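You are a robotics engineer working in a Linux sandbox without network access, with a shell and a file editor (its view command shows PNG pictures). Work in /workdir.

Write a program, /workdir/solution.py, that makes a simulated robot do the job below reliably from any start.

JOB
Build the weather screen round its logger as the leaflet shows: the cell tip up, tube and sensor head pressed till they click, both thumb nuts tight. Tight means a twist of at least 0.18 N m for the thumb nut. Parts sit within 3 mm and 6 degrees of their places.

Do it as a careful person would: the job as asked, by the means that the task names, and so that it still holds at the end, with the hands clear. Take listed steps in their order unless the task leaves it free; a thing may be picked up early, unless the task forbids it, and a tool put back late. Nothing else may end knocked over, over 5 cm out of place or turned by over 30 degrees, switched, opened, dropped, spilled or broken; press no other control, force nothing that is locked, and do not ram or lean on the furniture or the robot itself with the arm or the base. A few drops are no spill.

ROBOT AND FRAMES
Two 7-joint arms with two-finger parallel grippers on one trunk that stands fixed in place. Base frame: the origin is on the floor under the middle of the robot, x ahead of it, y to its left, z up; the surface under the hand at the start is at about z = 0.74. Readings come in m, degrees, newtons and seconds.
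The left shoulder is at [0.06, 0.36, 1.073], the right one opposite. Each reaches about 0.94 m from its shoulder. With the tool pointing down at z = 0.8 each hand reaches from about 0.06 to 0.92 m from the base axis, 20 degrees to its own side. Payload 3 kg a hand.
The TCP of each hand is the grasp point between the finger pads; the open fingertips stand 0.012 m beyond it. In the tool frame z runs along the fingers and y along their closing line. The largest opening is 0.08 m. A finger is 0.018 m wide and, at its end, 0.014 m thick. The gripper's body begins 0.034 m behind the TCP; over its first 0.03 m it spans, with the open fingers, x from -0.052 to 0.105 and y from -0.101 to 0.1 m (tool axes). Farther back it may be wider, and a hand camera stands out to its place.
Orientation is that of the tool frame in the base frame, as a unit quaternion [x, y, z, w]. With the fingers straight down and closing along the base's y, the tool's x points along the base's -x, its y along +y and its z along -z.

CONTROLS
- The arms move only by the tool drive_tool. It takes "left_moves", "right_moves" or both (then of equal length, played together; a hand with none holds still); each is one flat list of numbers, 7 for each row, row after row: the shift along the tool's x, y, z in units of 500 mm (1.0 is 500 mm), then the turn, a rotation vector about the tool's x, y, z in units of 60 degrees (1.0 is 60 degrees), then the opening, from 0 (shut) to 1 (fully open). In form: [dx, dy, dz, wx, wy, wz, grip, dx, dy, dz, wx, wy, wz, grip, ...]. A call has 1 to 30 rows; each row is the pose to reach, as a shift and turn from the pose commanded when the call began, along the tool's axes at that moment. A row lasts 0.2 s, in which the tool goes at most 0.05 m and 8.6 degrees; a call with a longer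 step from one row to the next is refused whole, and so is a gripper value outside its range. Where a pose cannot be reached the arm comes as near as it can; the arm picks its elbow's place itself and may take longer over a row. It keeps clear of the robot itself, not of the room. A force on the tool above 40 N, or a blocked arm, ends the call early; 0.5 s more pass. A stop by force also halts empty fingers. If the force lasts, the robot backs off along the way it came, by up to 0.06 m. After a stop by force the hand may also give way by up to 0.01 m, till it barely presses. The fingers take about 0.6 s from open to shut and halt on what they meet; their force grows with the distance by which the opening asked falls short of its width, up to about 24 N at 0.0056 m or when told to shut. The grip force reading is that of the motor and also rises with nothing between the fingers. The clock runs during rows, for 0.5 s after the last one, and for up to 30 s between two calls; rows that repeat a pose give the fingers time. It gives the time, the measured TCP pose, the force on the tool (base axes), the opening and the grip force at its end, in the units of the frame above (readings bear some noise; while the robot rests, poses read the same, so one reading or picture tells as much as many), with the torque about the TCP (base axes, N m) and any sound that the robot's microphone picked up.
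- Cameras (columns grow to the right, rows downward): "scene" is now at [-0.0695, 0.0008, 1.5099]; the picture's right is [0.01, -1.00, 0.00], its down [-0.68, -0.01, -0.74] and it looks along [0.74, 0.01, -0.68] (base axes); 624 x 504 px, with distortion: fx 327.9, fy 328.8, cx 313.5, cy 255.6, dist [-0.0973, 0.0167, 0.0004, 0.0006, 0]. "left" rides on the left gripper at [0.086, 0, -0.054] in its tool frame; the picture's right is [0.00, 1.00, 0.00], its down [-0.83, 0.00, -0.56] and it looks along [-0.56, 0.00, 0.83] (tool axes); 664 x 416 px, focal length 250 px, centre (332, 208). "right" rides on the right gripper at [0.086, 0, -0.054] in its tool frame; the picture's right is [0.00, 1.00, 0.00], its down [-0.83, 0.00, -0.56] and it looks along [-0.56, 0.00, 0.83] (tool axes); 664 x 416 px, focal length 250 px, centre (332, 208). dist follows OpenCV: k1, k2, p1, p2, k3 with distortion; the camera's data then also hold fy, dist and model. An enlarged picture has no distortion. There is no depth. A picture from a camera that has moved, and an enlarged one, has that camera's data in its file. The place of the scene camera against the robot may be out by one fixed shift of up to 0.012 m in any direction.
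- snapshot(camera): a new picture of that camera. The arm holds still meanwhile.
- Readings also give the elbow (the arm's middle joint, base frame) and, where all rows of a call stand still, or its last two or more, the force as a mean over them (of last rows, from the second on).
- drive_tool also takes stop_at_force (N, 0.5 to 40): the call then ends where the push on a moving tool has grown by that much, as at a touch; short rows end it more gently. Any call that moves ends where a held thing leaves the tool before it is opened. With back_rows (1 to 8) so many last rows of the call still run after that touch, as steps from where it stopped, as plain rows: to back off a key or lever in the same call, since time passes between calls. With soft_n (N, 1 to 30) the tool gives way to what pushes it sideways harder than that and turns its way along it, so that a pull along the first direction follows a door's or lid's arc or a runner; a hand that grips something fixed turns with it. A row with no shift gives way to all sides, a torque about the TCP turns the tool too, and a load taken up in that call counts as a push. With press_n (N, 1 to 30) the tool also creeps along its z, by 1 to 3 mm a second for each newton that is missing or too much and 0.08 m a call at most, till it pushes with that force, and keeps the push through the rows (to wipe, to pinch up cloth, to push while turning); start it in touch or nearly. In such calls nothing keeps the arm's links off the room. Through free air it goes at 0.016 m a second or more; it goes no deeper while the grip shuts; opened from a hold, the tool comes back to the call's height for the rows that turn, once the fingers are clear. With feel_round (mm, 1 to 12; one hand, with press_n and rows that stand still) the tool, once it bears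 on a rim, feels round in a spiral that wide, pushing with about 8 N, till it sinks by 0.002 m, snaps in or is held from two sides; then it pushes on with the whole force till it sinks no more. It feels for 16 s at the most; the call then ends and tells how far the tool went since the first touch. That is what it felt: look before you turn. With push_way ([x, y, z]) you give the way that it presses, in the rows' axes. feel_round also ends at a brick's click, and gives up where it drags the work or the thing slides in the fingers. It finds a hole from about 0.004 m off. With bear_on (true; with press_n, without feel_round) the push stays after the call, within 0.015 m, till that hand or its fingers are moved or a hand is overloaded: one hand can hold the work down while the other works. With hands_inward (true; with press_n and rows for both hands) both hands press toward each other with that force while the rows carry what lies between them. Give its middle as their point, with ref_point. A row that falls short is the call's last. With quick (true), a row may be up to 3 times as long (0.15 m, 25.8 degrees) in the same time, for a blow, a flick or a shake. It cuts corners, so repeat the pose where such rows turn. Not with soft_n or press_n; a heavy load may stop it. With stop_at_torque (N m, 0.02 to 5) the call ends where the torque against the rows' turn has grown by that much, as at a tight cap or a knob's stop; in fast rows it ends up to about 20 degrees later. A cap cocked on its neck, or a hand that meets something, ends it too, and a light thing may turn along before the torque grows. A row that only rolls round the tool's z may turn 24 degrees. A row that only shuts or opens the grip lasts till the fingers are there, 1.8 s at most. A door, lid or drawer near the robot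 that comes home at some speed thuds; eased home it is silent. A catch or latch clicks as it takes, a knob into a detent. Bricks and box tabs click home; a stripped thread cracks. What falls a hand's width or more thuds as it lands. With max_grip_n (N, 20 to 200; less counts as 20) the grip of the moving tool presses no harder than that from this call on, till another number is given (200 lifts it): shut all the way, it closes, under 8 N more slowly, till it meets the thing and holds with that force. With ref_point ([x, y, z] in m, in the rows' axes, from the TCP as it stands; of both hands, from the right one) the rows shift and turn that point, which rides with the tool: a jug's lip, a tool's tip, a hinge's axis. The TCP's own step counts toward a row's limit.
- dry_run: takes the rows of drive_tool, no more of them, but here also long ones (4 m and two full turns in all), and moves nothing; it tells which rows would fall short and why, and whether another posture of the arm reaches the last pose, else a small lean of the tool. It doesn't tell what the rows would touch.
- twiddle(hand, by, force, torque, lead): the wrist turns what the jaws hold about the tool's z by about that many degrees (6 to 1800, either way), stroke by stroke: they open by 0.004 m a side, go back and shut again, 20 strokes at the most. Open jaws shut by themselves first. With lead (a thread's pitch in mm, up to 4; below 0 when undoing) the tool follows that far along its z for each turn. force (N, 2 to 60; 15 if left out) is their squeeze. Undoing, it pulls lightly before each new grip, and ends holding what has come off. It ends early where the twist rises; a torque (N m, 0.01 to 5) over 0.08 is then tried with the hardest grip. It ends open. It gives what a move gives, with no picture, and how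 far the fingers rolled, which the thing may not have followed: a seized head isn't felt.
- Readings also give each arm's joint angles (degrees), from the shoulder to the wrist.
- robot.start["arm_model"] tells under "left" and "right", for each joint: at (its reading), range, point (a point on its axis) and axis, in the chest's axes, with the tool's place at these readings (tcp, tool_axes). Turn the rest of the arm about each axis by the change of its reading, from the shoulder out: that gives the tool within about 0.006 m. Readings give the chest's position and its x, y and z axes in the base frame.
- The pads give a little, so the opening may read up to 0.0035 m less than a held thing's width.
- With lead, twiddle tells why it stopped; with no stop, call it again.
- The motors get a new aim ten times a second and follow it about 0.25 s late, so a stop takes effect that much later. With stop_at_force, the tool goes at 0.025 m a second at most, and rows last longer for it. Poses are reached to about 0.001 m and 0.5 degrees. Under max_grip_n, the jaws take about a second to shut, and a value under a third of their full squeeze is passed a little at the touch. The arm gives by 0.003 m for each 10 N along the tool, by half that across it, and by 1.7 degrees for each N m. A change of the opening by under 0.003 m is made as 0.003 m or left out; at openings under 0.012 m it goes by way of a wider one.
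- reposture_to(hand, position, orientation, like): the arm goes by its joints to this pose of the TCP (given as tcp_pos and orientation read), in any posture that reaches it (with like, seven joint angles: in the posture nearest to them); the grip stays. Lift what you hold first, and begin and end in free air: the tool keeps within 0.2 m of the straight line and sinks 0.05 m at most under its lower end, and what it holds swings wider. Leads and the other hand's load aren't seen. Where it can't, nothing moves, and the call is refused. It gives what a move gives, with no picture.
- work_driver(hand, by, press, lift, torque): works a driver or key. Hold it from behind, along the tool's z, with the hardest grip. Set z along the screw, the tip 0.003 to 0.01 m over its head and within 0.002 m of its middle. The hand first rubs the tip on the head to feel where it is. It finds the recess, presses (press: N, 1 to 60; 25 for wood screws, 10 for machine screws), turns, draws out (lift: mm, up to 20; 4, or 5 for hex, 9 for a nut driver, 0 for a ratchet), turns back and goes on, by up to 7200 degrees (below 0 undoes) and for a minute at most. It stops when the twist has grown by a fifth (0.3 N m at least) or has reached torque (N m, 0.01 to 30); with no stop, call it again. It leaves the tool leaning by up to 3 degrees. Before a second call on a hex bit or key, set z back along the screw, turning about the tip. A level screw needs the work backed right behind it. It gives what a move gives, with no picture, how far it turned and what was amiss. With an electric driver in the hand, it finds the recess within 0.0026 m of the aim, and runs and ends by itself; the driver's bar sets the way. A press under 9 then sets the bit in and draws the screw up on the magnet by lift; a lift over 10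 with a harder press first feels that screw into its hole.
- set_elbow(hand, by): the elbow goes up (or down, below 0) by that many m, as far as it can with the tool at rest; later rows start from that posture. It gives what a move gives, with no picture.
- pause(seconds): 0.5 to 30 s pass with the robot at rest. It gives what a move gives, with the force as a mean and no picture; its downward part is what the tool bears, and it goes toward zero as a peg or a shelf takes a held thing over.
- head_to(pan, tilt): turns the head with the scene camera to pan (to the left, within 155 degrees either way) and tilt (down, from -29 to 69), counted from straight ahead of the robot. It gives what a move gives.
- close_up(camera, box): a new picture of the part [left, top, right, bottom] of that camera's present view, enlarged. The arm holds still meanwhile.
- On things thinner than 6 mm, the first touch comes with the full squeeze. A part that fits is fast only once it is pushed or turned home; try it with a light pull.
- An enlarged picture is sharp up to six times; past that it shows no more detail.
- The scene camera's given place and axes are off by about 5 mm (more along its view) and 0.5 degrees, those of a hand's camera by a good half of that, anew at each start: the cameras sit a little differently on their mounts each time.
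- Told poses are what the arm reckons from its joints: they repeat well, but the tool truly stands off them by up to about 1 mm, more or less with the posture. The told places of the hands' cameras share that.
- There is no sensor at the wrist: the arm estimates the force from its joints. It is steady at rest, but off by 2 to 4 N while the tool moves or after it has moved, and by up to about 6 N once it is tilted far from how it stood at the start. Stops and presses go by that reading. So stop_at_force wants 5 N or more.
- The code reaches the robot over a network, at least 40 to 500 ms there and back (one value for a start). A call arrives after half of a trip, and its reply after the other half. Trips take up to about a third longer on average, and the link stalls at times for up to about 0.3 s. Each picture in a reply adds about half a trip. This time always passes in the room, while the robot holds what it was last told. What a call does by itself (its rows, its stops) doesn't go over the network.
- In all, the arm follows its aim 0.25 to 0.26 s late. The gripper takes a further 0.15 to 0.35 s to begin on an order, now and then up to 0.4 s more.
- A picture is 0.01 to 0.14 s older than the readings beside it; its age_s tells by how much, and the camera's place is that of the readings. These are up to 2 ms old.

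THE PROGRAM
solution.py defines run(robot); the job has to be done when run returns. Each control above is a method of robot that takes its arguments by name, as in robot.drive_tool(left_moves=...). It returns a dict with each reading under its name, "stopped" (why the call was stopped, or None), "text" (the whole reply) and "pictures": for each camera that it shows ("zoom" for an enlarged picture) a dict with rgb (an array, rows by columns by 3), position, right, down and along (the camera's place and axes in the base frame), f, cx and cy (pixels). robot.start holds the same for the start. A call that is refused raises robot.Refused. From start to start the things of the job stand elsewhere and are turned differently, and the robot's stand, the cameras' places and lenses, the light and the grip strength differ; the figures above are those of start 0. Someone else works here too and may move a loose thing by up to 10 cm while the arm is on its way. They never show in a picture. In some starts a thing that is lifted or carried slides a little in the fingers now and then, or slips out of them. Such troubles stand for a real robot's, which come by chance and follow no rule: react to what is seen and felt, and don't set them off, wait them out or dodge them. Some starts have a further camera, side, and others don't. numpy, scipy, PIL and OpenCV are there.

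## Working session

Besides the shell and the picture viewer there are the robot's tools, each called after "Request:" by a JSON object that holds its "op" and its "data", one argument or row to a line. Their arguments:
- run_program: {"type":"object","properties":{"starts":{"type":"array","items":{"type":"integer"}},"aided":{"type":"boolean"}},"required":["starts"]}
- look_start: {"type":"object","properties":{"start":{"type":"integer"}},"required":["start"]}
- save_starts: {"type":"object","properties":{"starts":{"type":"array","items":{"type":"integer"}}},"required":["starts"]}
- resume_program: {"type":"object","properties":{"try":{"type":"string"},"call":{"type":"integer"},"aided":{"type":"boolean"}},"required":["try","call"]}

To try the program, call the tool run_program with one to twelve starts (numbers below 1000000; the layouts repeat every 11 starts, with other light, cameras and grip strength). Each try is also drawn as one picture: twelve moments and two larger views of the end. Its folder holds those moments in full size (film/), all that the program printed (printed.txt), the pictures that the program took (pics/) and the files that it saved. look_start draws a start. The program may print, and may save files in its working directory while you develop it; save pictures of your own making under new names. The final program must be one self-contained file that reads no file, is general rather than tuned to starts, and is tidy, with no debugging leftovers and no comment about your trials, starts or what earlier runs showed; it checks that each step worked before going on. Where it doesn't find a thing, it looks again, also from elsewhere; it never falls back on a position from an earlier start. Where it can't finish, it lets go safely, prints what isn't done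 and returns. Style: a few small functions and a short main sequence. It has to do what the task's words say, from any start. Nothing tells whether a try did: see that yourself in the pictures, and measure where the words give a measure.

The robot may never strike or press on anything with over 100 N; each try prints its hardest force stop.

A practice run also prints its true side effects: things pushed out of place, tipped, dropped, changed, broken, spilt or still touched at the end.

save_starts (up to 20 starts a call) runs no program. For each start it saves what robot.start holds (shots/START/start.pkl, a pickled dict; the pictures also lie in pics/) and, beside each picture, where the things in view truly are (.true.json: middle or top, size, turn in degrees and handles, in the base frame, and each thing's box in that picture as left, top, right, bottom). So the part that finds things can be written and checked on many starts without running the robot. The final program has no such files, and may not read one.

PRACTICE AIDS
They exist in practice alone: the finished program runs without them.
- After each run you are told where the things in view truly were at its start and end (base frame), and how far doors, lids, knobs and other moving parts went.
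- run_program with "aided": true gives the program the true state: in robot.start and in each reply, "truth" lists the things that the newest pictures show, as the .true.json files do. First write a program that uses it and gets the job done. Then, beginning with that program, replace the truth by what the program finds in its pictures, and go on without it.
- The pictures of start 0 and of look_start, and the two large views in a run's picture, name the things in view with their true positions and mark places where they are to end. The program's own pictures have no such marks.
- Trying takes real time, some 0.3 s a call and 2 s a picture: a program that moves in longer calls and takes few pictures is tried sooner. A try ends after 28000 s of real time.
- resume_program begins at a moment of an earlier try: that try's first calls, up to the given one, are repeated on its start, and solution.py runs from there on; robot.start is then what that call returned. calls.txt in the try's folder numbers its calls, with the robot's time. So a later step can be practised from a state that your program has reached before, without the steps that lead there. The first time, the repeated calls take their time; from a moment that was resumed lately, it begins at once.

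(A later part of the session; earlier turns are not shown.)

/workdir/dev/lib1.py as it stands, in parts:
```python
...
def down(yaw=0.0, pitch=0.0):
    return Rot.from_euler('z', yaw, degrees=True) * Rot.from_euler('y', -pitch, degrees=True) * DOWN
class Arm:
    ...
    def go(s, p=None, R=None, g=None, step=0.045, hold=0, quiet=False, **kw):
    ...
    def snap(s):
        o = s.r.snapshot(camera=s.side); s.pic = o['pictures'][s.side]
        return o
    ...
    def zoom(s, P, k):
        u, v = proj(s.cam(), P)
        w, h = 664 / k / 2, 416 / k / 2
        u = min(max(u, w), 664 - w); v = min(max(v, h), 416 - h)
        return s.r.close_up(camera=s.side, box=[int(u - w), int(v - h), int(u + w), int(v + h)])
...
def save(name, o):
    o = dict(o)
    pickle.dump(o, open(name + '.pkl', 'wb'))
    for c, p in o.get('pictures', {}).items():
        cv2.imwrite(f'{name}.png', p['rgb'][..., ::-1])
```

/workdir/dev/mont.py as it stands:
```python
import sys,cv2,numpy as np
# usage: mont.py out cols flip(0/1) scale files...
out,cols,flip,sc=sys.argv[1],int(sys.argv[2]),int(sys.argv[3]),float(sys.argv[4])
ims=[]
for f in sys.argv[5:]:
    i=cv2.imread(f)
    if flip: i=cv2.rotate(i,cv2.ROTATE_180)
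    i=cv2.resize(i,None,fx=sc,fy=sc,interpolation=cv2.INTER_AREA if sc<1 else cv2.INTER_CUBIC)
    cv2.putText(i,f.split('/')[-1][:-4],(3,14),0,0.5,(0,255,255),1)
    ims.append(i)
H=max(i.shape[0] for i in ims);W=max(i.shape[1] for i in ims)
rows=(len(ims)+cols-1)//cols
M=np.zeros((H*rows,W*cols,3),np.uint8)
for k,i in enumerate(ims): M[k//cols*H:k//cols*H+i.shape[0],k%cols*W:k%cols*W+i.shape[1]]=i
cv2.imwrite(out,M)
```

View /workdir/m1.png

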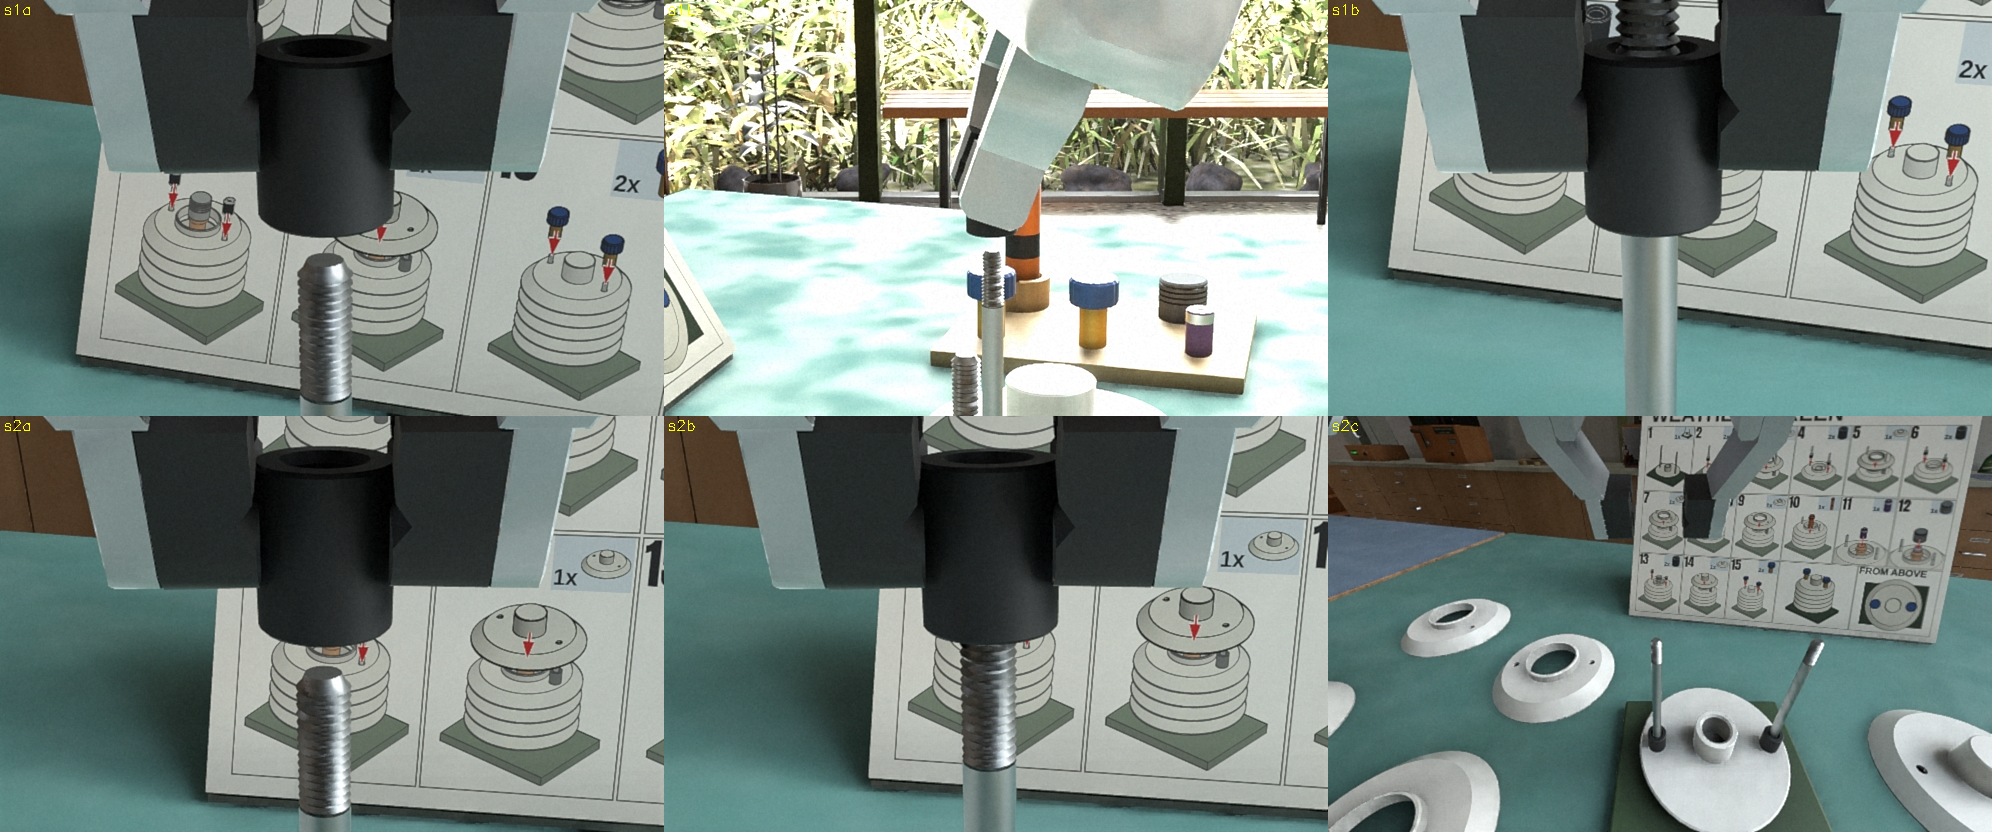

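```bash
cd /workdir && cat > dev/e5lib.py <<'EOF'
Z = np.array([0, 0, 1.0])
B = dict(right=np.array([0.7633, -0.0223, 0]), left=np.array([0.7635, -0.0229, 0])); BA = -74.3
U = np.array([np.cos(np.radians(BA)), np.sin(np.radians(BA)), 0]) * 0.043
def at(A, P, R, G=np.zeros(3), **kw):
    return A.go(P - R.apply(G), R, **kw)
def shot(A, name, P=None, k=1):
    o = A.snap() if P is None else A.zoom(P, k)
    save(name, {**o, 'p': A.p, 'q': A.R.as_quat()}); return o
def spacer(A, xy, rod, yaw, depth=0.026):
    G = np.array([0.001, 0, 0.007]); R = down(10, 20)
    P = np.array([*xy, 0.765 - 0.0045])
    at(A, P + 0.145 * Z, R, G, g=0.4, quiet=True)
    at(A, P + 0.02 * Z, R, G, quiet=True); at(A, P, R, G, quiet=True); A.go(g=0, quiet=True)
    at(A, P + 0.145 * Z, R, G, quiet=True)
    R = down(yaw, 20); T = rod + (0.8765 + 0.0115) * Z - 0.001 * np.array([1, 0, 0])
    at(A, T + 0.012 * Z, R, G, quiet=True); at(A, T + 0.003 * Z, R, G, quiet=True)
    at(A, T - depth * Z, R, G, stop_at_force=10)
    A.go(g=0.23, quiet=True); A.go(A.p + 0.05 * Z, quiet=True)
SP = [(0.603, -0.176), (0.606, -0.226), (0.61, -0.276), (0.613, -0.326), (0.616, -0.375), (0.653, -0.173), (0.656, -0.223), (0.659, -0.273), (0.662, -0.323), (0.665, -0.372)]
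def two(R, k, depth=0.026):
    for j in (0, 1):
        spacer(R, np.array(SP[2 * k + j]) + [-0.0006, 0.0005], B['right'] + (1 - 2 * j) * U, 25 - 9 * j, depth)
    R.go([0.6, -0.3, 0.95], down(10, 20), quiet=True)
def ring(L, near, k, pitch=20):
    for it in range(2):
        t = min((t for t in L.snap()['truth'] if t['name'] == 'louvre ring'), key=lambda t: np.hypot(*(np.array(t['centre'][:2]) - near)))
        near = np.array(t['centre'][:2]); R = down(t['yaw'] + 90 - 32, pitch); P = np.r_[near + [-0.0007, 0], 0.7697]
        at(L, P + (0.1, 0.025)[it] * Z, R, g=0.95)
    shot(L, f'r{k}a')
    at(L, P, R); L.go(g=0)
    at(L, P + 0.145 * Z, R)
    shot(L, f'r{k}b')
    R = down(BA + 90 - 32, pitch); T = B['left'] + (0.8765 + 0.0163) * Z
    at(L, T + 0.022 * Z, R); shot(L, f'r{k}c'); at(L, T + 0.003 * Z, R); shot(L, f'r{k}d')
    at(L, B['left'] + max(0.852, 0.7704 + 0.018 * (k + 1) + 0.0143) * Z, R, stop_at_force=10)
    shot(L, f'r{k}e')
    L.go(g=0.85); L.go(L.p + 0.06 * Z)
    shot(L, f'r{k}f')
    L.go([0.62, 0.3, 0.95], down(-20, 10), quiet=True)
EOF
cat > dev/e5.py <<'EOF'
def run(robot):
    L, R = Arm(robot, 'left'), Arm(robot, 'right')
    L.go([0.62, 0.3, 0.95], down(-20, 10))
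    for k, near in enumerate([(0.648, 0.175), (0.671, 0.38), (0.82, 0.162), (0.86, 0.354)]):
        two(R, k)
        ring(L, np.array(near), k)
    R.go([0.7, -0.35, 0.95], down(0, 20))
EOF
cat dev/lib1.py dev/e5lib.py dev/e5.py > solution.py
```

```text
(no output)
```

Request:
{"op": "run_program", "data": {
  "starts": [0],
  "aided": true
}}

```text
start 0: the program ran to its end; ended at 212 s after 162 calls; force stops 1, the hardest at 55 N; side effects: none; picture: runs/007_start0/film.png
truly, at the start (base frame, m): screen base middle [0.764, -0.023, 0.808], turned -74.0 degrees; louvre ring middle [0.648, 0.175, 0.752], turned -85.0 degrees; louvre ring middle [0.671, 0.38, 0.752], turned -109.0 degrees; louvre ring middle [0.82, 0.162, 0.752], turned -72.0 degrees; louvre ring middle [0.86, 0.354, 0.752], turned -105.0 degrees; screen roof middle [0.806, -0.226, 0.759], turned -79.0 degrees; spacer middle [0.603, -0.176, 0.757], turned -87.0 degrees; spacer middle [0.606, -0.226, 0.757], turned -87.0 degrees; spacer middle [0.61, -0.276, 0.757], turned -87.0 degrees; spacer middle [0.613, -0.326, 0.757], turned -87.0 degrees; spacer middle [0.616, -0.375, 0.757], turned -87.0 degrees; spacer middle [0.653, -0.173, 0.757], turned -87.0 degrees; spacer middle [0.656, -0.223, 0.757], turned -87.0 degrees; spacer middle [0.659, -0.273, 0.757], turned -87.0 degrees; spacer middle [0.662, -0.323, 0.757], turned -87.0 degrees; spacer middle [0.665, -0.372, 0.757], turned -87.0 degrees
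truly, at the end (base frame, m): screen base middle [0.764, -0.023, 0.808], turned -74.0 degrees; louvre ring middle [0.764, -0.022, 0.787], turned -74.0 degrees; louvre ring middle [0.666, 0.352, 0.752], turned -108.0 degrees; louvre ring middle [0.764, -0.023, 0.821], turned -74.0 degrees; louvre ring middle [0.765, -0.023, 0.839], turned -74.0 degrees; screen roof middle [0.806, -0.226, 0.759], turned -79.0 degrees; spacer middle [0.775, -0.064, 0.797], turned -81.0 degrees; spacer middle [0.662, -0.322, 0.757], turned -87.0 degrees; spacer middle [0.665, -0.372, 0.757], turned -87.0 degrees; logger cell middle [0.767, -0.36, 0.761], turned -85.0 degrees; logger tube middle [0.879, -0.411, 0.796], turned -85.0 degrees; sensor head middle [0.787, -0.418, 0.76], turned -85.0 degrees; thumb nut middle [0.822, -0.355, 0.767], turned -85.0 degrees; thumb nut middle [0.877, -0.351, 0.767], turned -85.0 degrees; spacer board middle [0.634, -0.274, 0.747], turned -87.0 degrees; logger board middle [0.825, -0.385, 0.753], turned -85.0 degrees
o far: 1, the hardest at 55 N']
left t 153.7 cmd [ 0.7635 -0.0229  0.852 ] err [-0.6  0.4 -0.6] [ 0.07  0.44 -0.28] F [-1.   0.5  0.5] w 0.0558 None ['stops so far: 1, the hardest at 55 N']
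left t 155.3 cmd [ 0.7629 -0.0225  0.8514] err [ 0.1 -0.2  0.4] [0. 0. 0.] F [-1.   0.5  1.1] w 0.0677 None ['stops so far: 1, the hardest at 55 N']
left t 156.3 cmd [ 0.763  -0.0227  0.9118] err [-0.6  0.1  0. ] [0. 0. 0.] F [-1.1  0.1  1.5] w 0.0677 None ['stops so far: 1, the hardest at 55 N']
right t 171.2 cmd [ 0.7726 -0.0643  0.8689] err [ 0.2 -0.1  0.3] [-0.06  0.06 -0.15] F [ 0.8 -0.4 -0.6] w 0.0126 None ['stops so far: 1, the hardest at 55 N']
right t 185.5 cmd [0.7493 0.0187 0.8689] err [ 0.1 -0.1 -0.9] [ 0.05 -0.12  0.35] F [-1.2  0.7  0.8] w 0.0126 None ['stops so far: 1, the hardest at 55 N']
left t 192.6 cmd [0.8593 0.354  0.8697] err [-0.1  1.2 -0.6] [0.06 0.39 0.07] F [-1.   0.4  0.3] w 0.0758 None ['stops so far: 1, the hardest at 55 N']
left t 193.9 cmd [0.8593 0.354  0.7947] err [0.2 0.2 0.2] [ 0.16 -0.29  0.02] F [-0.2  0.2  2. ] w 0.0758 None ['stops so far: 1, the hardest at 55 N']
left t 195.1 cmd [0.8593 0.354  0.7697] err [-0.5  0.1 -0.6] [ 0.13  0.22 -0.05] F [-1.2  0.   0.2] w 0.0758 None ['stops so far: 1, the hardest at 55 N']
left t 196.9 cmd [0.8588 0.3541 0.7691] err [ 0.  -0.2 -0.1] [-0.01  0.03  0.15] F [-0.9  0.   0.5] w 0.0558 None ['stops so far: 1, the hardest at 55 N']
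left t 198.3 cmd [0.8593 0.354  0.9147] err [-0.4  0.1 -0. ] [ 0.09  0.11 -0.04] F [0.1 0.1 0.5] w 0.0558 None ['stops so far: 1, the hardest at 55 N']
left t 201.2 cmd [ 0.7635 -0.0229  0.9148] err [0.9 0.2 0.8] [-0.17 -0.59 -0.42] F [-0.5  1.8  1.5] w 0.0558 None ['stops so far: 1, the hardest at 55 N']
left t 202.6 cmd [ 0.7635 -0.0229  0.8958] err [-0.9 -0.4  0.3] [-0.12  0.48  0.16] F [0.2 0.9 0.2] w 0.0558 None ['stops so far: 1, the hardest at 55 N']
left t 205.1 cmd [ 0.7635 -0.0229  0.8567] err [-0.2  0.1  0.3] [-0.19  0.13  0.26] F [-3.4  0.3  1.6] w 0.0558 None ['stops so far: 1, the hardest at 55 N']
left t 206.7 cmd [ 0.7633 -0.0228  0.857 ] err [ 1.   0.7 -0.1] [ 0.3  -0.27  0.06] F [0.1 1.3 1. ] w 0.0677 None ['stops so far: 1, the hardest at 55 N']
left t 207.7 cmd [ 0.7643 -0.0221  0.9169] err [-0.4 -0.5 -0.5] [0.13 0.1  0.02] F [-0.7  0.2 -0.3] w 0.0677 None ['stops so far: 1, the hardest at 55 N']
right t 211.8 cmd [ 0.7  -0.35  0.95] err [ 0.5 -0.2  0.2] [ 0.04  0.42 -0.23] F [ 0.6 -1.4 -1.5] w 0.0187 None ['stops so far: 1, the hardest at 55 N']
```

```bash
cd /workdir/runs/007_start0; sed 's/\[.stops so far.*//' printed.txt | cut -c1-260 | head -42; python3 ../../dev/mont.py ../../m1.png 3 1 1 r0a.png r0c.png r0e.png r1a.png r1b.png r3c.png r3d.png r3e.png r3f.png
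```

```text
left t 1.6 cmd [0.62 0.3  0.95] err [-0.4 -0.5  0.4] [-0.09 -0.13 -0.37] F [-0.1  0.1  2.4] w 0.0799 None []
right t 13.0 cmd [ 0.7726 -0.0643  0.8689] err [ 0.6 -0.4  0.5] [ 0.13 -0.27 -0.12] F [-0.4 -1.6 -0.5] w 0.0126 None []
right t 27.2 cmd [0.7493 0.0187 0.8689] err [-0.3 -0.5 -1. ] [-0.12  0.32  0.34] F [-0.2 -0.1 -1.3] w 0.0126 None []
left t 34.7 cmd [0.6473 0.175  0.8697] err [ 1.   1.2 -1. ] [0.38 0.5  0.27] F [0.6 0.7 1.3] w 0.0762 None []
left t 36.0 cmd [0.6473 0.175  0.7947] err [ 0.4 -1.3  0.7] [-0.17 -0.34  0.2 ] F [0.5 0.6 2.5] w 0.0762 None []
left t 37.2 cmd [0.6473 0.175  0.7697] err [-0.2  0.1 -0.4] [-0.1   0.11 -0.28] F [-0.7  0.1  2. ] w 0.0762 None []
left t 39.0 cmd [0.6471 0.1751 0.7693] err [-0.2  0.5 -0.2] [0. 0. 0.] F [-0.6  0.2  2. ] w 0.0558 None []
left t 40.5 cmd [0.6473 0.175  0.9147] err [-0.9  0.3  0.4] [-0.16 -0.2   0.33] F [-0.6 -0.5  0.4] w 0.0558 None []
left t 42.7 cmd [ 0.7635 -0.0229  0.9148] err [-0.1 -0.5 -0.5] [0.33 0.17 0.01] F [-0.3  0.3  1. ] w 0.0558 None []
left t 43.8 cmd [ 0.7635 -0.0229  0.8958] err [ 0.5 -0.5  0.1] [-0.31 -0.33 -0.1 ] F [0.2 0.5 0.7] w 0.0558 None []
left t 45.5 cmd [ 0.7635 -0.0229  0.852 ] err [ 0.  -0.3 38.8] [-0.29 -0.22 -0.1 ] F [-0.8  0.6  0.6] w 0.0558 stopped in row 1 (left hand): the force on the tool changed by as much as was asked; the commanded pose now lies on the row's line, as far along as t
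left t 46.8 cmd [ 0.7635 -0.0232  0.8908] err [-0.1  0.1  0.9] [-0.04 -0.11  0.11] F [0.1 0.3 1.4] w 0.0677 None []
left t 47.9 cmd [ 0.7634 -0.0231  0.9517] err [ 0.7  0.  -1.1] [ 0.17  0.22 -0.08] F [ 0.6 -0.2  0.8] w 0.0677 None []
right t 64.9 cmd [ 0.7726 -0.0643  0.8689] err [ 0.5  0.  -0.9] [0.08 0.19 0.25] F [ 1.7 -0.7 -0.4] w 0.0126 None []
right t 80.0 cmd [0.7493 0.0187 0.8689] err [0.1 0.  0.1] [-0.15 -0.03  0.09] F [-0.9  0.  -0.5] w 0.0126 None []
left t 87.6 cmd [0.6703 0.38   0.8697] err [0.3 0.7 0. ] [-0.16 -0.37 -0.27] F [-0.3  0.   2.1] w 0.0758 None []
left t 89.1 cmd [0.6703 0.38   0.7947] err [-0.7  0.  -0.3] [0.15 0.17 0.15] F [-1.1 -0.1  1.5] w 0.0758 None []
left t 90.5 cmd [0.6703 0.38   0.7697] err [0.  0.5 8. ] [ 0.11  0.29 -0.02] F [-0.8 -0.1  4.9] w 0.0758 stopped in row 1 (left hand): the force on the tool passed its limit at 55 N (the readings are from after the stop); the commanded pose is now the measured
left t 92.4 cmd [0.6703 0.3805 0.7777] err [-0.2  0.1  0.1] [ 0.04 -0.12  0.18] F [-0.5  0.3  5.1] w 0.0 None 
left t 93.8 cmd [0.6703 0.38   0.9147] err [ 0.4 -0.1 -0.4] [0.26 0.12 0.17] F [1.7 0.  0.9] w 0.0 None 
left t 96.8 cmd [ 0.7635 -0.0229  0.9148] err [-2.1 -1.8  1.2] [-0.28  0.03  0.02] F [-0.7  0.9  1.2] w 0.0 None 
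left t 98.0 cmd [ 0.7635 -0.0229  0.8958] err [0.8 1.1 0.6] [ 0.08 -0.15 -0.15] F [-0.8 -0.1  0.6] w 0.0 None 
left t 100.7 cmd [ 0.7635 -0.0229  0.852 ] err [-0.5  0.  -0.4] [ 0.09 -0.02 -0.14] F [-1.1 -0.4  3. ] w 0.0 None 
left t 102.4 cmd [ 0.763  -0.0229  0.8516] err [-0.1 -0.1  0.1] [ 0.02 -0.   -0.11] F [-0.7 -0.3  2.5] w 0.0677 None 
left t 103.5 cmd [ 0.7629 -0.023   0.9117] err [-0.3  0.1 -0.1] [0. 0. 0.] F [-0.3  0.   0.3] w 0.0677 None 
right t 119.2 cmd [ 0.7726 -0.0643  0.8689] err [ 0.2 -0.2 -0.5] [ 0.19 -0.   -0.11] F [ 0.  -1.8 -0.1] w 0.0126 None 
right t 133.5 cmd [0.7493 0.0187 0.8689] err [-0.5  0.  -0.1] [ 0.24 -0.09 -0.08] F [-0.9 -1.6 -1.7] w 0.0126 None 
left t 141.4 cmd [0.8193 0.162  0.8697] err [0.  2.  0.2] [-0.01 -0.08  0.11] F [-0.7 -0.1  1.4] w 0.0755 None 
left t 143.5 cmd [0.8193 0.162  0.7947] err [ 0.4 -1.3 -0.3] [-0.03 -0.06  0.24] F [0.6 0.  1. ] w 0.0755 None 
left t 144.6 cmd [0.8193 0.162  0.7697] err [-0.6  0.2 -0.6] [ 0.08  0.16 -0.21] F [-3.1  1.2  7. ] w 0.0755 None 
left t 146.4 cmd [0.8187 0.1622 0.7691] err [ 0.3 -0.4  0. ] [0. 0. 0.] F [-0.4  0.3  1.7] w 0.0558 None 
left t 147.9 cmd [0.8193 0.162  0.9147] err [-0.2  0.4 -0.4] [-0.04  0.15 -0.25] F [0.1 0.5 0.5] w 0.0558 None 
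left t 149.8 cmd [ 0.7635 -0.0229  0.9148] err [ 1.1 -0.9  0.2] [ 0.12 -0.25  0.22] F [-0.5 -0.1  0.9] w 0.0558 None 
left t 151.0 cmd [ 0.7635 -0.0229  0.8958] err [0.  0.1 0.6] [ 0.   -0.24  0.2 ] F [-0.6  0.1  1.2] w 0.0558 None 
left t 153.7 cmd [ 0.7635 -0.0229  0.852 ] err [-0.6  0.4 -0.6] [ 0.07  0.44 -0.28] F [-1.   0.5  0.5] w 0.0558 None 
left t 155.3 cmd [ 0.7629 -0.0225  0.8514] err [ 0.1 -0.2  0.4] [0. 0. 0.] F [-1.   0.5  1.1] w 0.0677 None 
left t 156.3 cmd [ 0.763  -0.0227  0.9118] err [-0.6  0.1  0. ] [0. 0. 0.] F [-1.1  0.1  1.5] w 0.0677 None 
right t 171.2 cmd [ 0.7726 -0.0643  0.8689] err [ 0.2 -0.1  0.3] [-0.06  0.06 -0.15] F [ 0.8 -0.4 -0.6] w 0.0126 None 
right t 185.5 cmd [0.7493 0.0187 0.8689] err [ 0.1 -0.1 -0.9] [ 0.05 -0.12  0.35] F [-1.2  0.7  0.8] w 0.0126 None 
left t 192.6 cmd [0.8593 0.354  0.8697] err [-0.1  1.2 -0.6] [0.06 0.39 0.07] F [-1.   0.4  0.3] w 0.0758 None 
left t 193.9 cmd [0.8593 0.354  0.7947] err [0.2 0.2 0.2] [ 0.16 -0.29  0.02] F [-0.2  0.2  2. ] w 0.0758 None 
left t 195.1 cmd [0.8593 0.354  0.7697] err [-0.5  0.1 -0.6] [ 0.13  0.22 -0.05] F [-1.2  0.   0.2] w 0.0758 None 
```

View /workdir/m1.png

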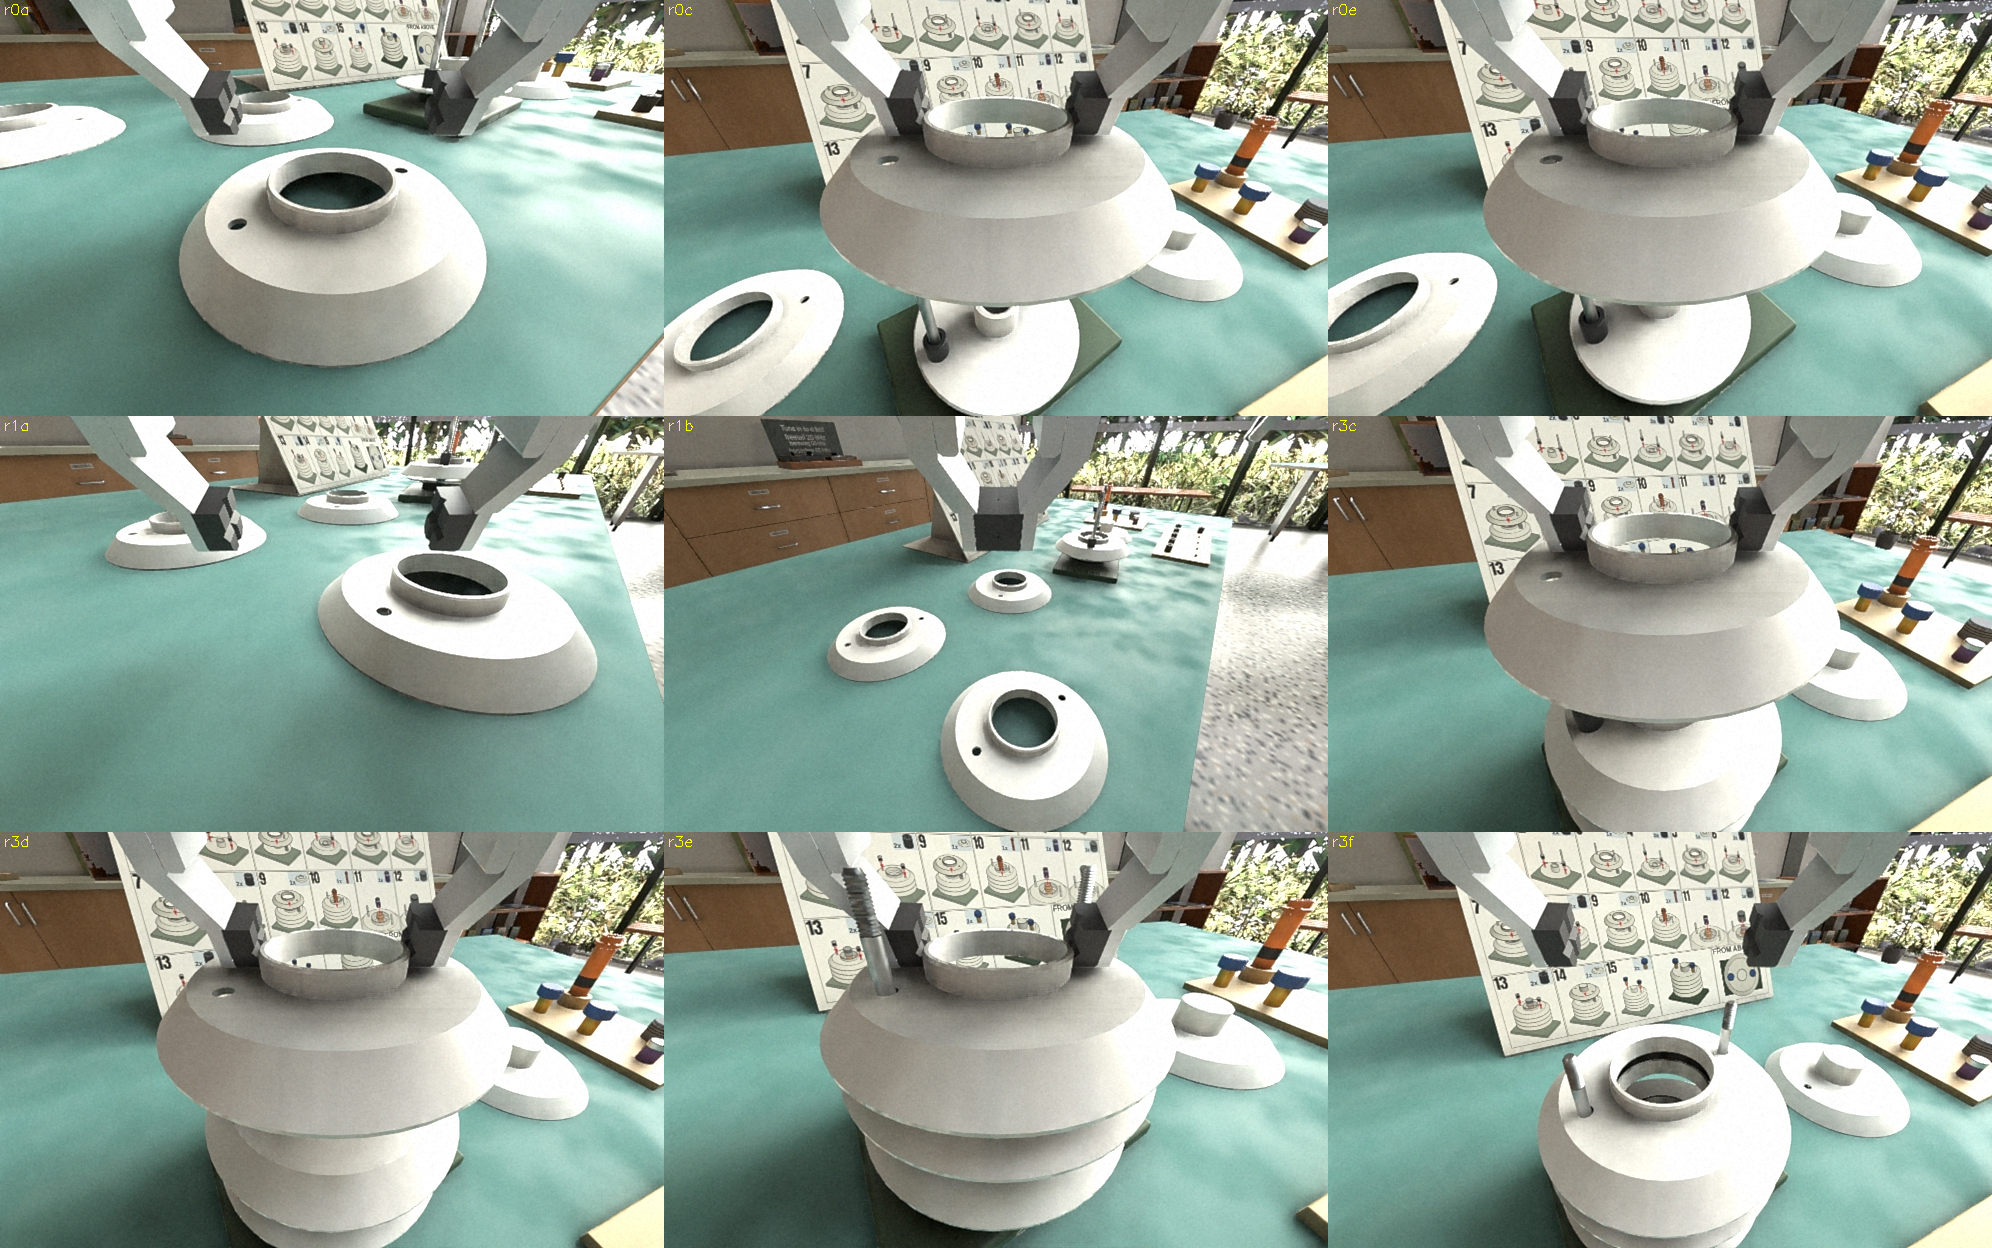

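```bash
cd /workdir && python3 - <<'EOF'
s=open('dev/e5lib.py').read()
s=s.replace("for it in range(2):","for it in range(3):").replace("(0.1, 0.025)[it]","(0.1, 0.025, 0.02)[it]").replace("0.7697]","0.7703]").replace("at(L, P, R); L.go(g=0)","at(L, P, R, stop_at_force=10); L.go(g=0)")
for k in 'acd': s=s.replace(f"shot(L, f'r{{k}}{k}')","pass")
s+='''
def pickup(A, xy, z, yaw, pitch, g, lift):
    R = down(yaw, pitch); G = np.array([0.001, 0, 0.004]); P = np.r_[xy, z] + R.apply(G) * Z
    at(A, P + lift * Z, R, G, g=g, quiet=True)
    at(A, P + 0.02 * Z, R, G, quiet=True); at(A, P, R, G, stop_at_force=8); A.go(g=0)
    at(A, P + 0.03 * Z, R, G, step=0.01); at(A, P + lift * Z, R, G)
def over(A, xy, z, yaw, pitch, **kw):
    R = down(yaw, pitch); G = np.array([0.001, 0, 0.004]); P = np.r_[xy[:2], z] + R.apply(G) * Z
    return at(A, P, R, G, **kw)
'''
open('dev/e5lib.py','w').write(s)
open('dev/e5.py','a').write('''
    b = B['right']
    pickup(R, [0.8783, -0.4103], 0.8365 + 0.0143, 0, 20, 0.5, 0.14)
    shot(R, 'tube0')
    over(R, b, 0.99, 25, 20); shot(R, 'tube1')
    over(R, b, 0.905, 25, 20); shot(R, 'tube2')
    over(R, b, 0.86, 25, 20, stop_at_force=8); shot(R, 'tube3')
    over(R, b, 0.86, 25, 20, stop_at_force=25); shot(R, 'tube4')
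    R.go(g=0.35); R.go(R.p + 0.04 * Z); shot(R, 'tube5', b + 0.86 * Z, 3)
''')
EOF
cat dev/lib1.py dev/e5lib.py dev/e5.py > solution.py
```

```text
(no output)
```

Request:
{"op": "run_program", "data": {
  "starts": [0],
  "aided": true
}}

```text
start 0: the program ran to its end; ended at 233 s after 176 calls; force stops 0; side effects: none; picture: runs/008_start0/film.png
truly, at the start (base frame, m): screen base middle [0.764, -0.023, 0.808], turned -74.0 degrees; louvre ring middle [0.648, 0.175, 0.752], turned -85.0 degrees; louvre ring middle [0.671, 0.38, 0.752], turned -109.0 degrees; louvre ring middle [0.82, 0.162, 0.752], turned -72.0 degrees; louvre ring middle [0.86, 0.354, 0.752], turned -105.0 degrees; screen roof middle [0.806, -0.226, 0.759], turned -79.0 degrees; spacer middle [0.603, -0.176, 0.757], turned -87.0 degrees; spacer middle [0.606, -0.226, 0.757], turned -87.0 degrees; spacer middle [0.61, -0.276, 0.757], turned -87.0 degrees; spacer middle [0.613, -0.326, 0.757], turned -87.0 degrees; spacer middle [0.616, -0.375, 0.757], turned -87.0 degrees; spacer middle [0.653, -0.173, 0.757], turned -87.0 degrees; spacer middle [0.656, -0.223, 0.757], turned -87.0 degrees; spacer middle [0.659, -0.273, 0.757], turned -87.0 degrees; spacer middle [0.662, -0.323, 0.757], turned -87.0 degrees; spacer middle [0.665, -0.372, 0.757], turned -87.0 degrees
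truly, at the end (base frame, m): screen base middle [0.764, -0.023, 0.808], turned -74.0 degrees; louvre ring middle [0.763, -0.023, 0.787], turned -74.0 degrees; louvre ring middle [0.764, -0.022, 0.805], turned -75.0 degrees; louvre ring middle [0.764, -0.023, 0.823], turned -74.0 degrees; louvre ring middle [0.764, -0.023, 0.842], turned -74.0 degrees; screen roof middle [0.806, -0.226, 0.759], turned -79.0 degrees; spacer middle [0.665, -0.372, 0.757], turned -87.0 degrees; logger cell middle [0.767, -0.36, 0.761], turned -85.0 degrees; logger tube middle [0.764, -0.023, 0.818], turned -61.0 degrees; sensor head middle [0.787, -0.418, 0.76], turned -85.0 degrees; thumb nut middle [0.822, -0.355, 0.767], turned -85.0 degrees; thumb nut middle [0.877, -0.351, 0.767], turned -85.0 degrees; leaflet middle [1.07, -0.075, 0.873], turned -83.0 degrees; spacer board middle [0.635, -0.274, 0.747], turned -86.0 degrees; logger board middle [0.825, -0.385, 0.753], turned -85.0 degrees
.03] F [-0.1  0.2  1. ] w 0.0758 None []
left t 195.3 cmd [0.859  0.3536 0.7699] err [0.  0.  0.1] [ 0.02 -0.01 -0.1 ] F [-0.1  0.2  0.9] w 0.0558 None []
left t 196.8 cmd [0.8593 0.354  0.9153] err [-0.4 -0.3 -0.5] [ 0.08 -0.13  0.09] F [-1.   0.5  0.1] w 0.0558 None []
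left t 200.5 cmd [ 0.7635 -0.0229  0.9148] err [2.1 0.8 0.4] [-0.02  0.11 -0.05] F [-1.1 -0.2  1.6] w 0.0558 None []
left t 201.3 cmd [ 0.7635 -0.0229  0.8958] err [-0.7 -0.1 -0.1] [-0.02 -0.01 -0.16] F [-0.9  0.9  2. ] w 0.0558 None []
left t 203.6 cmd [ 0.7635 -0.0229  0.8567] err [-0.2  0.1  3.1] [-0.02 -0.12  0.42] F [-2.4  0.4  6.9] w 0.0558 None []
left t 205.5 cmd [ 0.7633 -0.0228  0.8598] err [0. 0. 0.] [-0.11  0.02 -0.02] F [-0.2 -0.3  1.9] w 0.0677 None []
left t 206.8 cmd [ 0.7633 -0.0228  0.9198] err [ 0.   0.2 -3. ] [0. 0. 0.] F [-0.5  0.9  0.1] w 0.0677 None []
right t 212.1 cmd [ 0.7  -0.35  0.95] err [-1.2 -0.2  0.1] [ 0.13 -0.15 -0.09] F [ 0.  -0.3 -2.1] w 0.0187 None []
right t 217.0 cmd [ 0.8779 -0.4103  0.8508] err [-0.3 -0.2  0.1] [ 0.25  0.08 -0.07] F [ 0.7  0.2 -2.2] w 0.0394 None []
right t 218.3 cmd [ 0.8776 -0.4105  0.8509] err [0.  0.1 0.1] [0. 0. 0.] F [ 0.8  0.1 -2. ] w 0.0187 None []
right t 219.6 cmd [ 0.8779 -0.4103  0.8808] err [ 0.8  0.1 -0.3] [-0.04  0.08  0.23] F [-1.4  0.1 -2.7] w 0.0187 None []
right t 221.0 cmd [ 0.8779 -0.4103  0.9908] err [-1.3 -0.1  0.6] [-0.05 -0.17 -0.36] F [ 0.1 -0.4 -1.3] w 0.0187 None []
right t 223.8 cmd [ 0.7629 -0.0225  0.99  ] err [-1.8 -0.7 -0.6] [ 0.05 -0.17  0.22] F [-0.2 -1.   0.7] w 0.0187 None []
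right t 225.1 cmd [ 0.7629 -0.0225  0.905 ] err [-0.2 -0.   0.6] [-0.    0.05  0.23] F [-0.7  0.3 -0.6] w 0.0187 None []
right t 227.9 cmd [ 0.7629 -0.0225  0.86  ] err [-0.2  1.  14. ] [-0.    0.05  0.23] F [2.2 0.4 1.2] w 0.0187 stopped in row 2 (right hand): the force on the tool changed by as much as was asked; the commanded pose now lies on the row's line, as far along as the tool got ["stopped in row 2 (right hand): the force on the tool changed by as much as was asked; the commanded pose now lies on the row's line, as far along as the tool got"]
right t 229.4 cmd [ 0.7629 -0.0225  0.86  ] err [-0.  -0.  11.9] [ 0.17 -0.37 -0.23] F [-3.9 -2.2 16.5] w 0.0187 None ['heard: snap']
right t 231.4 cmd [ 0.7629 -0.0225  0.8719] err [ 0.8 -0.3 -0.6] [-0.11 -0.02 -0.02] F [ 0.4 -0.3 -1.3] w 0.0275 None []
right t 232.3 cmd [ 0.7637 -0.0228  0.9113] err [  0.   -0.9 -12.4] [-0.02  0.59  0.02] F [-0.1 -1.7 -1.3] w 0.0275 None []
```

```bash
cd /workdir && tail -4 runs/008_start0/calls.txt; cat > dev/e6.py <<'EOF'
def run(robot):
    L, R = Arm(robot, 'left'), Arm(robot, 'right')
    b = B['right']
    R.go(R.p + 0.03 * Z); R.go(R.p + 0.01 * Z)
    pickup(R, [0.7665, -0.3593], 0.7645 + 0.0138, 0, 20, 0.4, 0.15)
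    over(R, b, 0.925, 25, 20); over(R, b, 0.898, 25, 20); shot(R, 'cell1', b + 0.865 * Z, 3)
    over(R, b, 0.872, 25, 20, stop_at_force=6); shot(R, 'cell2', b + 0.865 * Z, 3)
    R.go(g=0.3); R.go(R.p + 0.04 * Z); shot(R, 'cell3', b + 0.865 * Z, 4)
    pickup(R, [0.7868, -0.418], 0.760 + 0.0138, 0, 20, 0.55, 0.16)
    over(R, b, 0.935, 25, 20); over(R, b, 0.908, 25, 20); shot(R, 'head1', b + 0.87 * Z, 3)
    over(R, b, 0.875, 25, 20, stop_at_force=7); shot(R, 'head2', b + 0.865 * Z, 3)
    o = R.go(R.p - 0.001 * Z, hold=10, press_n=25, push_way=[float(v) for v in R.R.inv().apply(-Z)]); print(o['text'][-600:]); shot(R, 'head3', b + 0.865 * Z, 3)
    R.go(g=0.45); R.go(R.p + 0.04 * Z); shot(R, 'head4', b + 0.865 * Z, 4)
    spacer(R, np.array(SP[8]) + [-0.0006, 0.0005], b + U, 16, 0.022)
    spacer(R, np.array(SP[9]) + [-0.0006, 0.0005], b - U, 16, 0.022)
    shot(R, 'sp')
    pickup(R, [0.8055, -0.2255], 0.765 + 0.0138, 11, 20, 0.75, 0.15)
    shot(R, 'roof0')
    over(R, b, 0.925, 15.8, 20); over(R, b, 0.907, 15.8, 20);  shot(R, 'roof1')
    over(R, b, 0.883, 15.8, 20, stop_at_force=8); shot(R, 'roof2')
    R.go(g=0.58); R.go(R.p + 0.04 * Z); shot(R, 'roof3')
    R.go(R.p + 0.01 * Z)
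EOF
cat dev/lib1.py dev/e5lib.py dev/e6.py > solution.py
```

```text
173 229.6 s snapshot
174 231.4 s drive_tool
175 232.3 s drive_tool
176 232.5 s close_up
```

Request:
{"op": "resume_program", "data": {
  "try": "runs/008_start0",
  "call": 175,
  "aided": true
}}

```text
start 0: the program ran to its end; ended at 324 s after 69 calls; force stops 0; side effects: none; picture: runs/009_start0/film.png
truly, at the start (base frame, m): screen base middle [0.764, -0.023, 0.808], turned -74.0 degrees; louvre ring middle [0.648, 0.175, 0.752], turned -85.0 degrees; louvre ring middle [0.671, 0.38, 0.752], turned -109.0 degrees; louvre ring middle [0.82, 0.162, 0.752], turned -72.0 degrees; louvre ring middle [0.86, 0.354, 0.752], turned -105.0 degrees; screen roof middle [0.806, -0.226, 0.759], turned -79.0 degrees; spacer middle [0.603, -0.176, 0.757], turned -87.0 degrees; spacer middle [0.606, -0.226, 0.757], turned -87.0 degrees; spacer middle [0.61, -0.276, 0.757], turned -87.0 degrees; spacer middle [0.613, -0.326, 0.757], turned -87.0 degrees; spacer middle [0.616, -0.375, 0.757], turned -87.0 degrees; spacer middle [0.653, -0.173, 0.757], turned -87.0 degrees; spacer middle [0.656, -0.223, 0.757], turned -87.0 degrees; spacer middle [0.659, -0.273, 0.757], turned -87.0 degrees; spacer middle [0.662, -0.323, 0.757], turned -87.0 degrees; spacer middle [0.665, -0.372, 0.757], turned -87.0 degrees
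truly, at the end (base frame, m): screen base middle [0.764, -0.023, 0.808], turned -74.0 degrees; louvre ring middle [0.764, -0.023, 0.787], turned -74.0 degrees; louvre ring middle [0.764, -0.022, 0.805], turned -75.0 degrees; louvre ring middle [0.764, -0.023, 0.823], turned -74.0 degrees; louvre ring middle [0.764, -0.023, 0.841], turned -74.0 degrees; screen roof middle [0.764, -0.023, 0.867], turned -74.0 degrees; spacer middle [0.775, -0.064, 0.779], turned -68.0 degrees; spacer middle [0.752, 0.018, 0.779], turned -80.0 degrees; spacer middle [0.775, -0.064, 0.797], turned -69.0 degrees; spacer middle [0.752, 0.019, 0.816], turned -78.0 degrees; spacer middle [0.775, -0.064, 0.834], turned -69.0 degrees; spacer middle [0.752, 0.019, 0.834], turned -78.0 degrees; spacer middle [0.776, -0.064, 0.852], turned -80.0 degrees; logger cell middle [0.764, -0.023, 0.863], turned -60.0 degrees; logger tube middle [0.764, -0.023, 0.818], turned -61.0 degrees; sensor head middle [0.764, -0.023, 0.869], turned -60.0 degrees
ation: [-0.214, 0.96, 0.04, 0.175]
right_ft_force: [-5.8, -5.7, 24.9]
right_mean force: [-6.74, -5.42, 22.3]
right_ft_torque: [0.0, 0.36, 0.14]
right_grip_width: 0.0262
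right_grasp_force: 24.3
right_joint angles: [19.8, 45.9, 6.9, 85.7, -9.2, 28.2, 5.9]
right_elbow: [0.3238, -0.254, 1.2341]
right joints allow a turn about the tool's z of: [140.0, -240.0]
chest position: [-0.0007, -0.0001, 1.0732]
chest axes: [[1.0, 0.0, 0.0008], [0.0, 1.0, 0.0001], [-0.0008, -0.0001, 1.0]]
head pan, tilt: [0.5, 42.6]
heard: snap
right t 273.3 cmd [ 0.7635 -0.0224  0.8801] err [-0.2 -0.1  0. ] [-0.09 -0.13 -0.02] F [ 1.1 -0.6 -1.2] w 0.036 None []
right t 274.4 cmd [ 0.7633 -0.0225  0.9201] err [  1.   -0.2 -16.5] [0.02 0.95 0.05] F [ 0.2  0.1 -2.1] w 0.036 None []
right t 286.4 cmd [ 0.7725 -0.0641  0.8729] err [-0.2 -0.9 -1. ] [ 0.2  -0.09  0.14] F [ 0.7 -1.2 -0.8] w 0.0126 None []
right t 301.5 cmd [0.7493 0.0187 0.8729] err [ 0.3 -0.5  0.5] [ 0.09  0.36 -0.22] F [0.9 1.  0.3] w 0.0126 None []
right t 310.5 cmd [ 0.8051 -0.2256  0.7788] err [ 0.2 -0.1  0.4] [ 0.21  0.13 -0.36] F [ 1.7 -1.1 -2.1] w 0.0605 None []
right t 312.2 cmd [ 0.8053 -0.2257  0.7792] err [-0.1  0.2 -0.2] [0. 0. 0.] F [ 1.7 -1.2 -2.2] w 0.0374 None []
right t 313.5 cmd [ 0.8051 -0.2256  0.8088] err [ 0.  -0.1 -0.3] [0.24 0.11 0.12] F [ 0.8  0.8 -3.3] w 0.0374 None []
right t 315.5 cmd [ 0.8051 -0.2256  0.9288] err [-0.3  0.7  0.2] [-0.18 -0.38  0.15] F [ 0.8 -1.2 -1.7] w 0.0374 None []
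right t 317.5 cmd [ 0.7629 -0.0224  0.925 ] err [ 0.9  0.6 -1.3] [-0.06 -0.25 -0.06] F [ 0.9 -1.1 -1.3] w 0.0374 None []
right t 318.4 cmd [ 0.7629 -0.0224  0.907 ] err [-0.4 -0.1  0.9] [0.07 0.36 0.09] F [-1.3 -0.1 -2.5] w 0.0374 None []
right t 320.7 cmd [ 0.7629 -0.0224  0.883 ] err [ 0.  -0.3  4.3] [ 0.35 -0.07  0.14] F [-0.8 -0.7 -1. ] w 0.0374 stopped in row 1 (right hand): the force on the tool changed by as much as was asked; the commanded pose now lies on the row's line, as far along as the tool got ["stopped in row 1 (right hand): the force on the tool changed by as much as was asked; the commanded pose now lies on the row's line, as far along as the tool got"]
right t 322.2 cmd [ 0.7629 -0.0227  0.8873] err [0.  0.1 0. ] [-0.59 -0.06 -0.58] F [-0.3  0.1 -1.4] w 0.0466 None []
right t 323.1 cmd [ 0.7629 -0.0226  0.9273] err [-0.7 -0.2 -0.4] [0.1  0.13 0.02] F [ 1.3 -0.7 -1.8] w 0.0466 None []
right t 324.2 cmd [ 0.7622 -0.0228  0.9369] err [ 0.4 -0.2  0. ] [0.09 0.01 0.13] F [ 1.3 -1.5 -2. ] w 0.0466 None []
```

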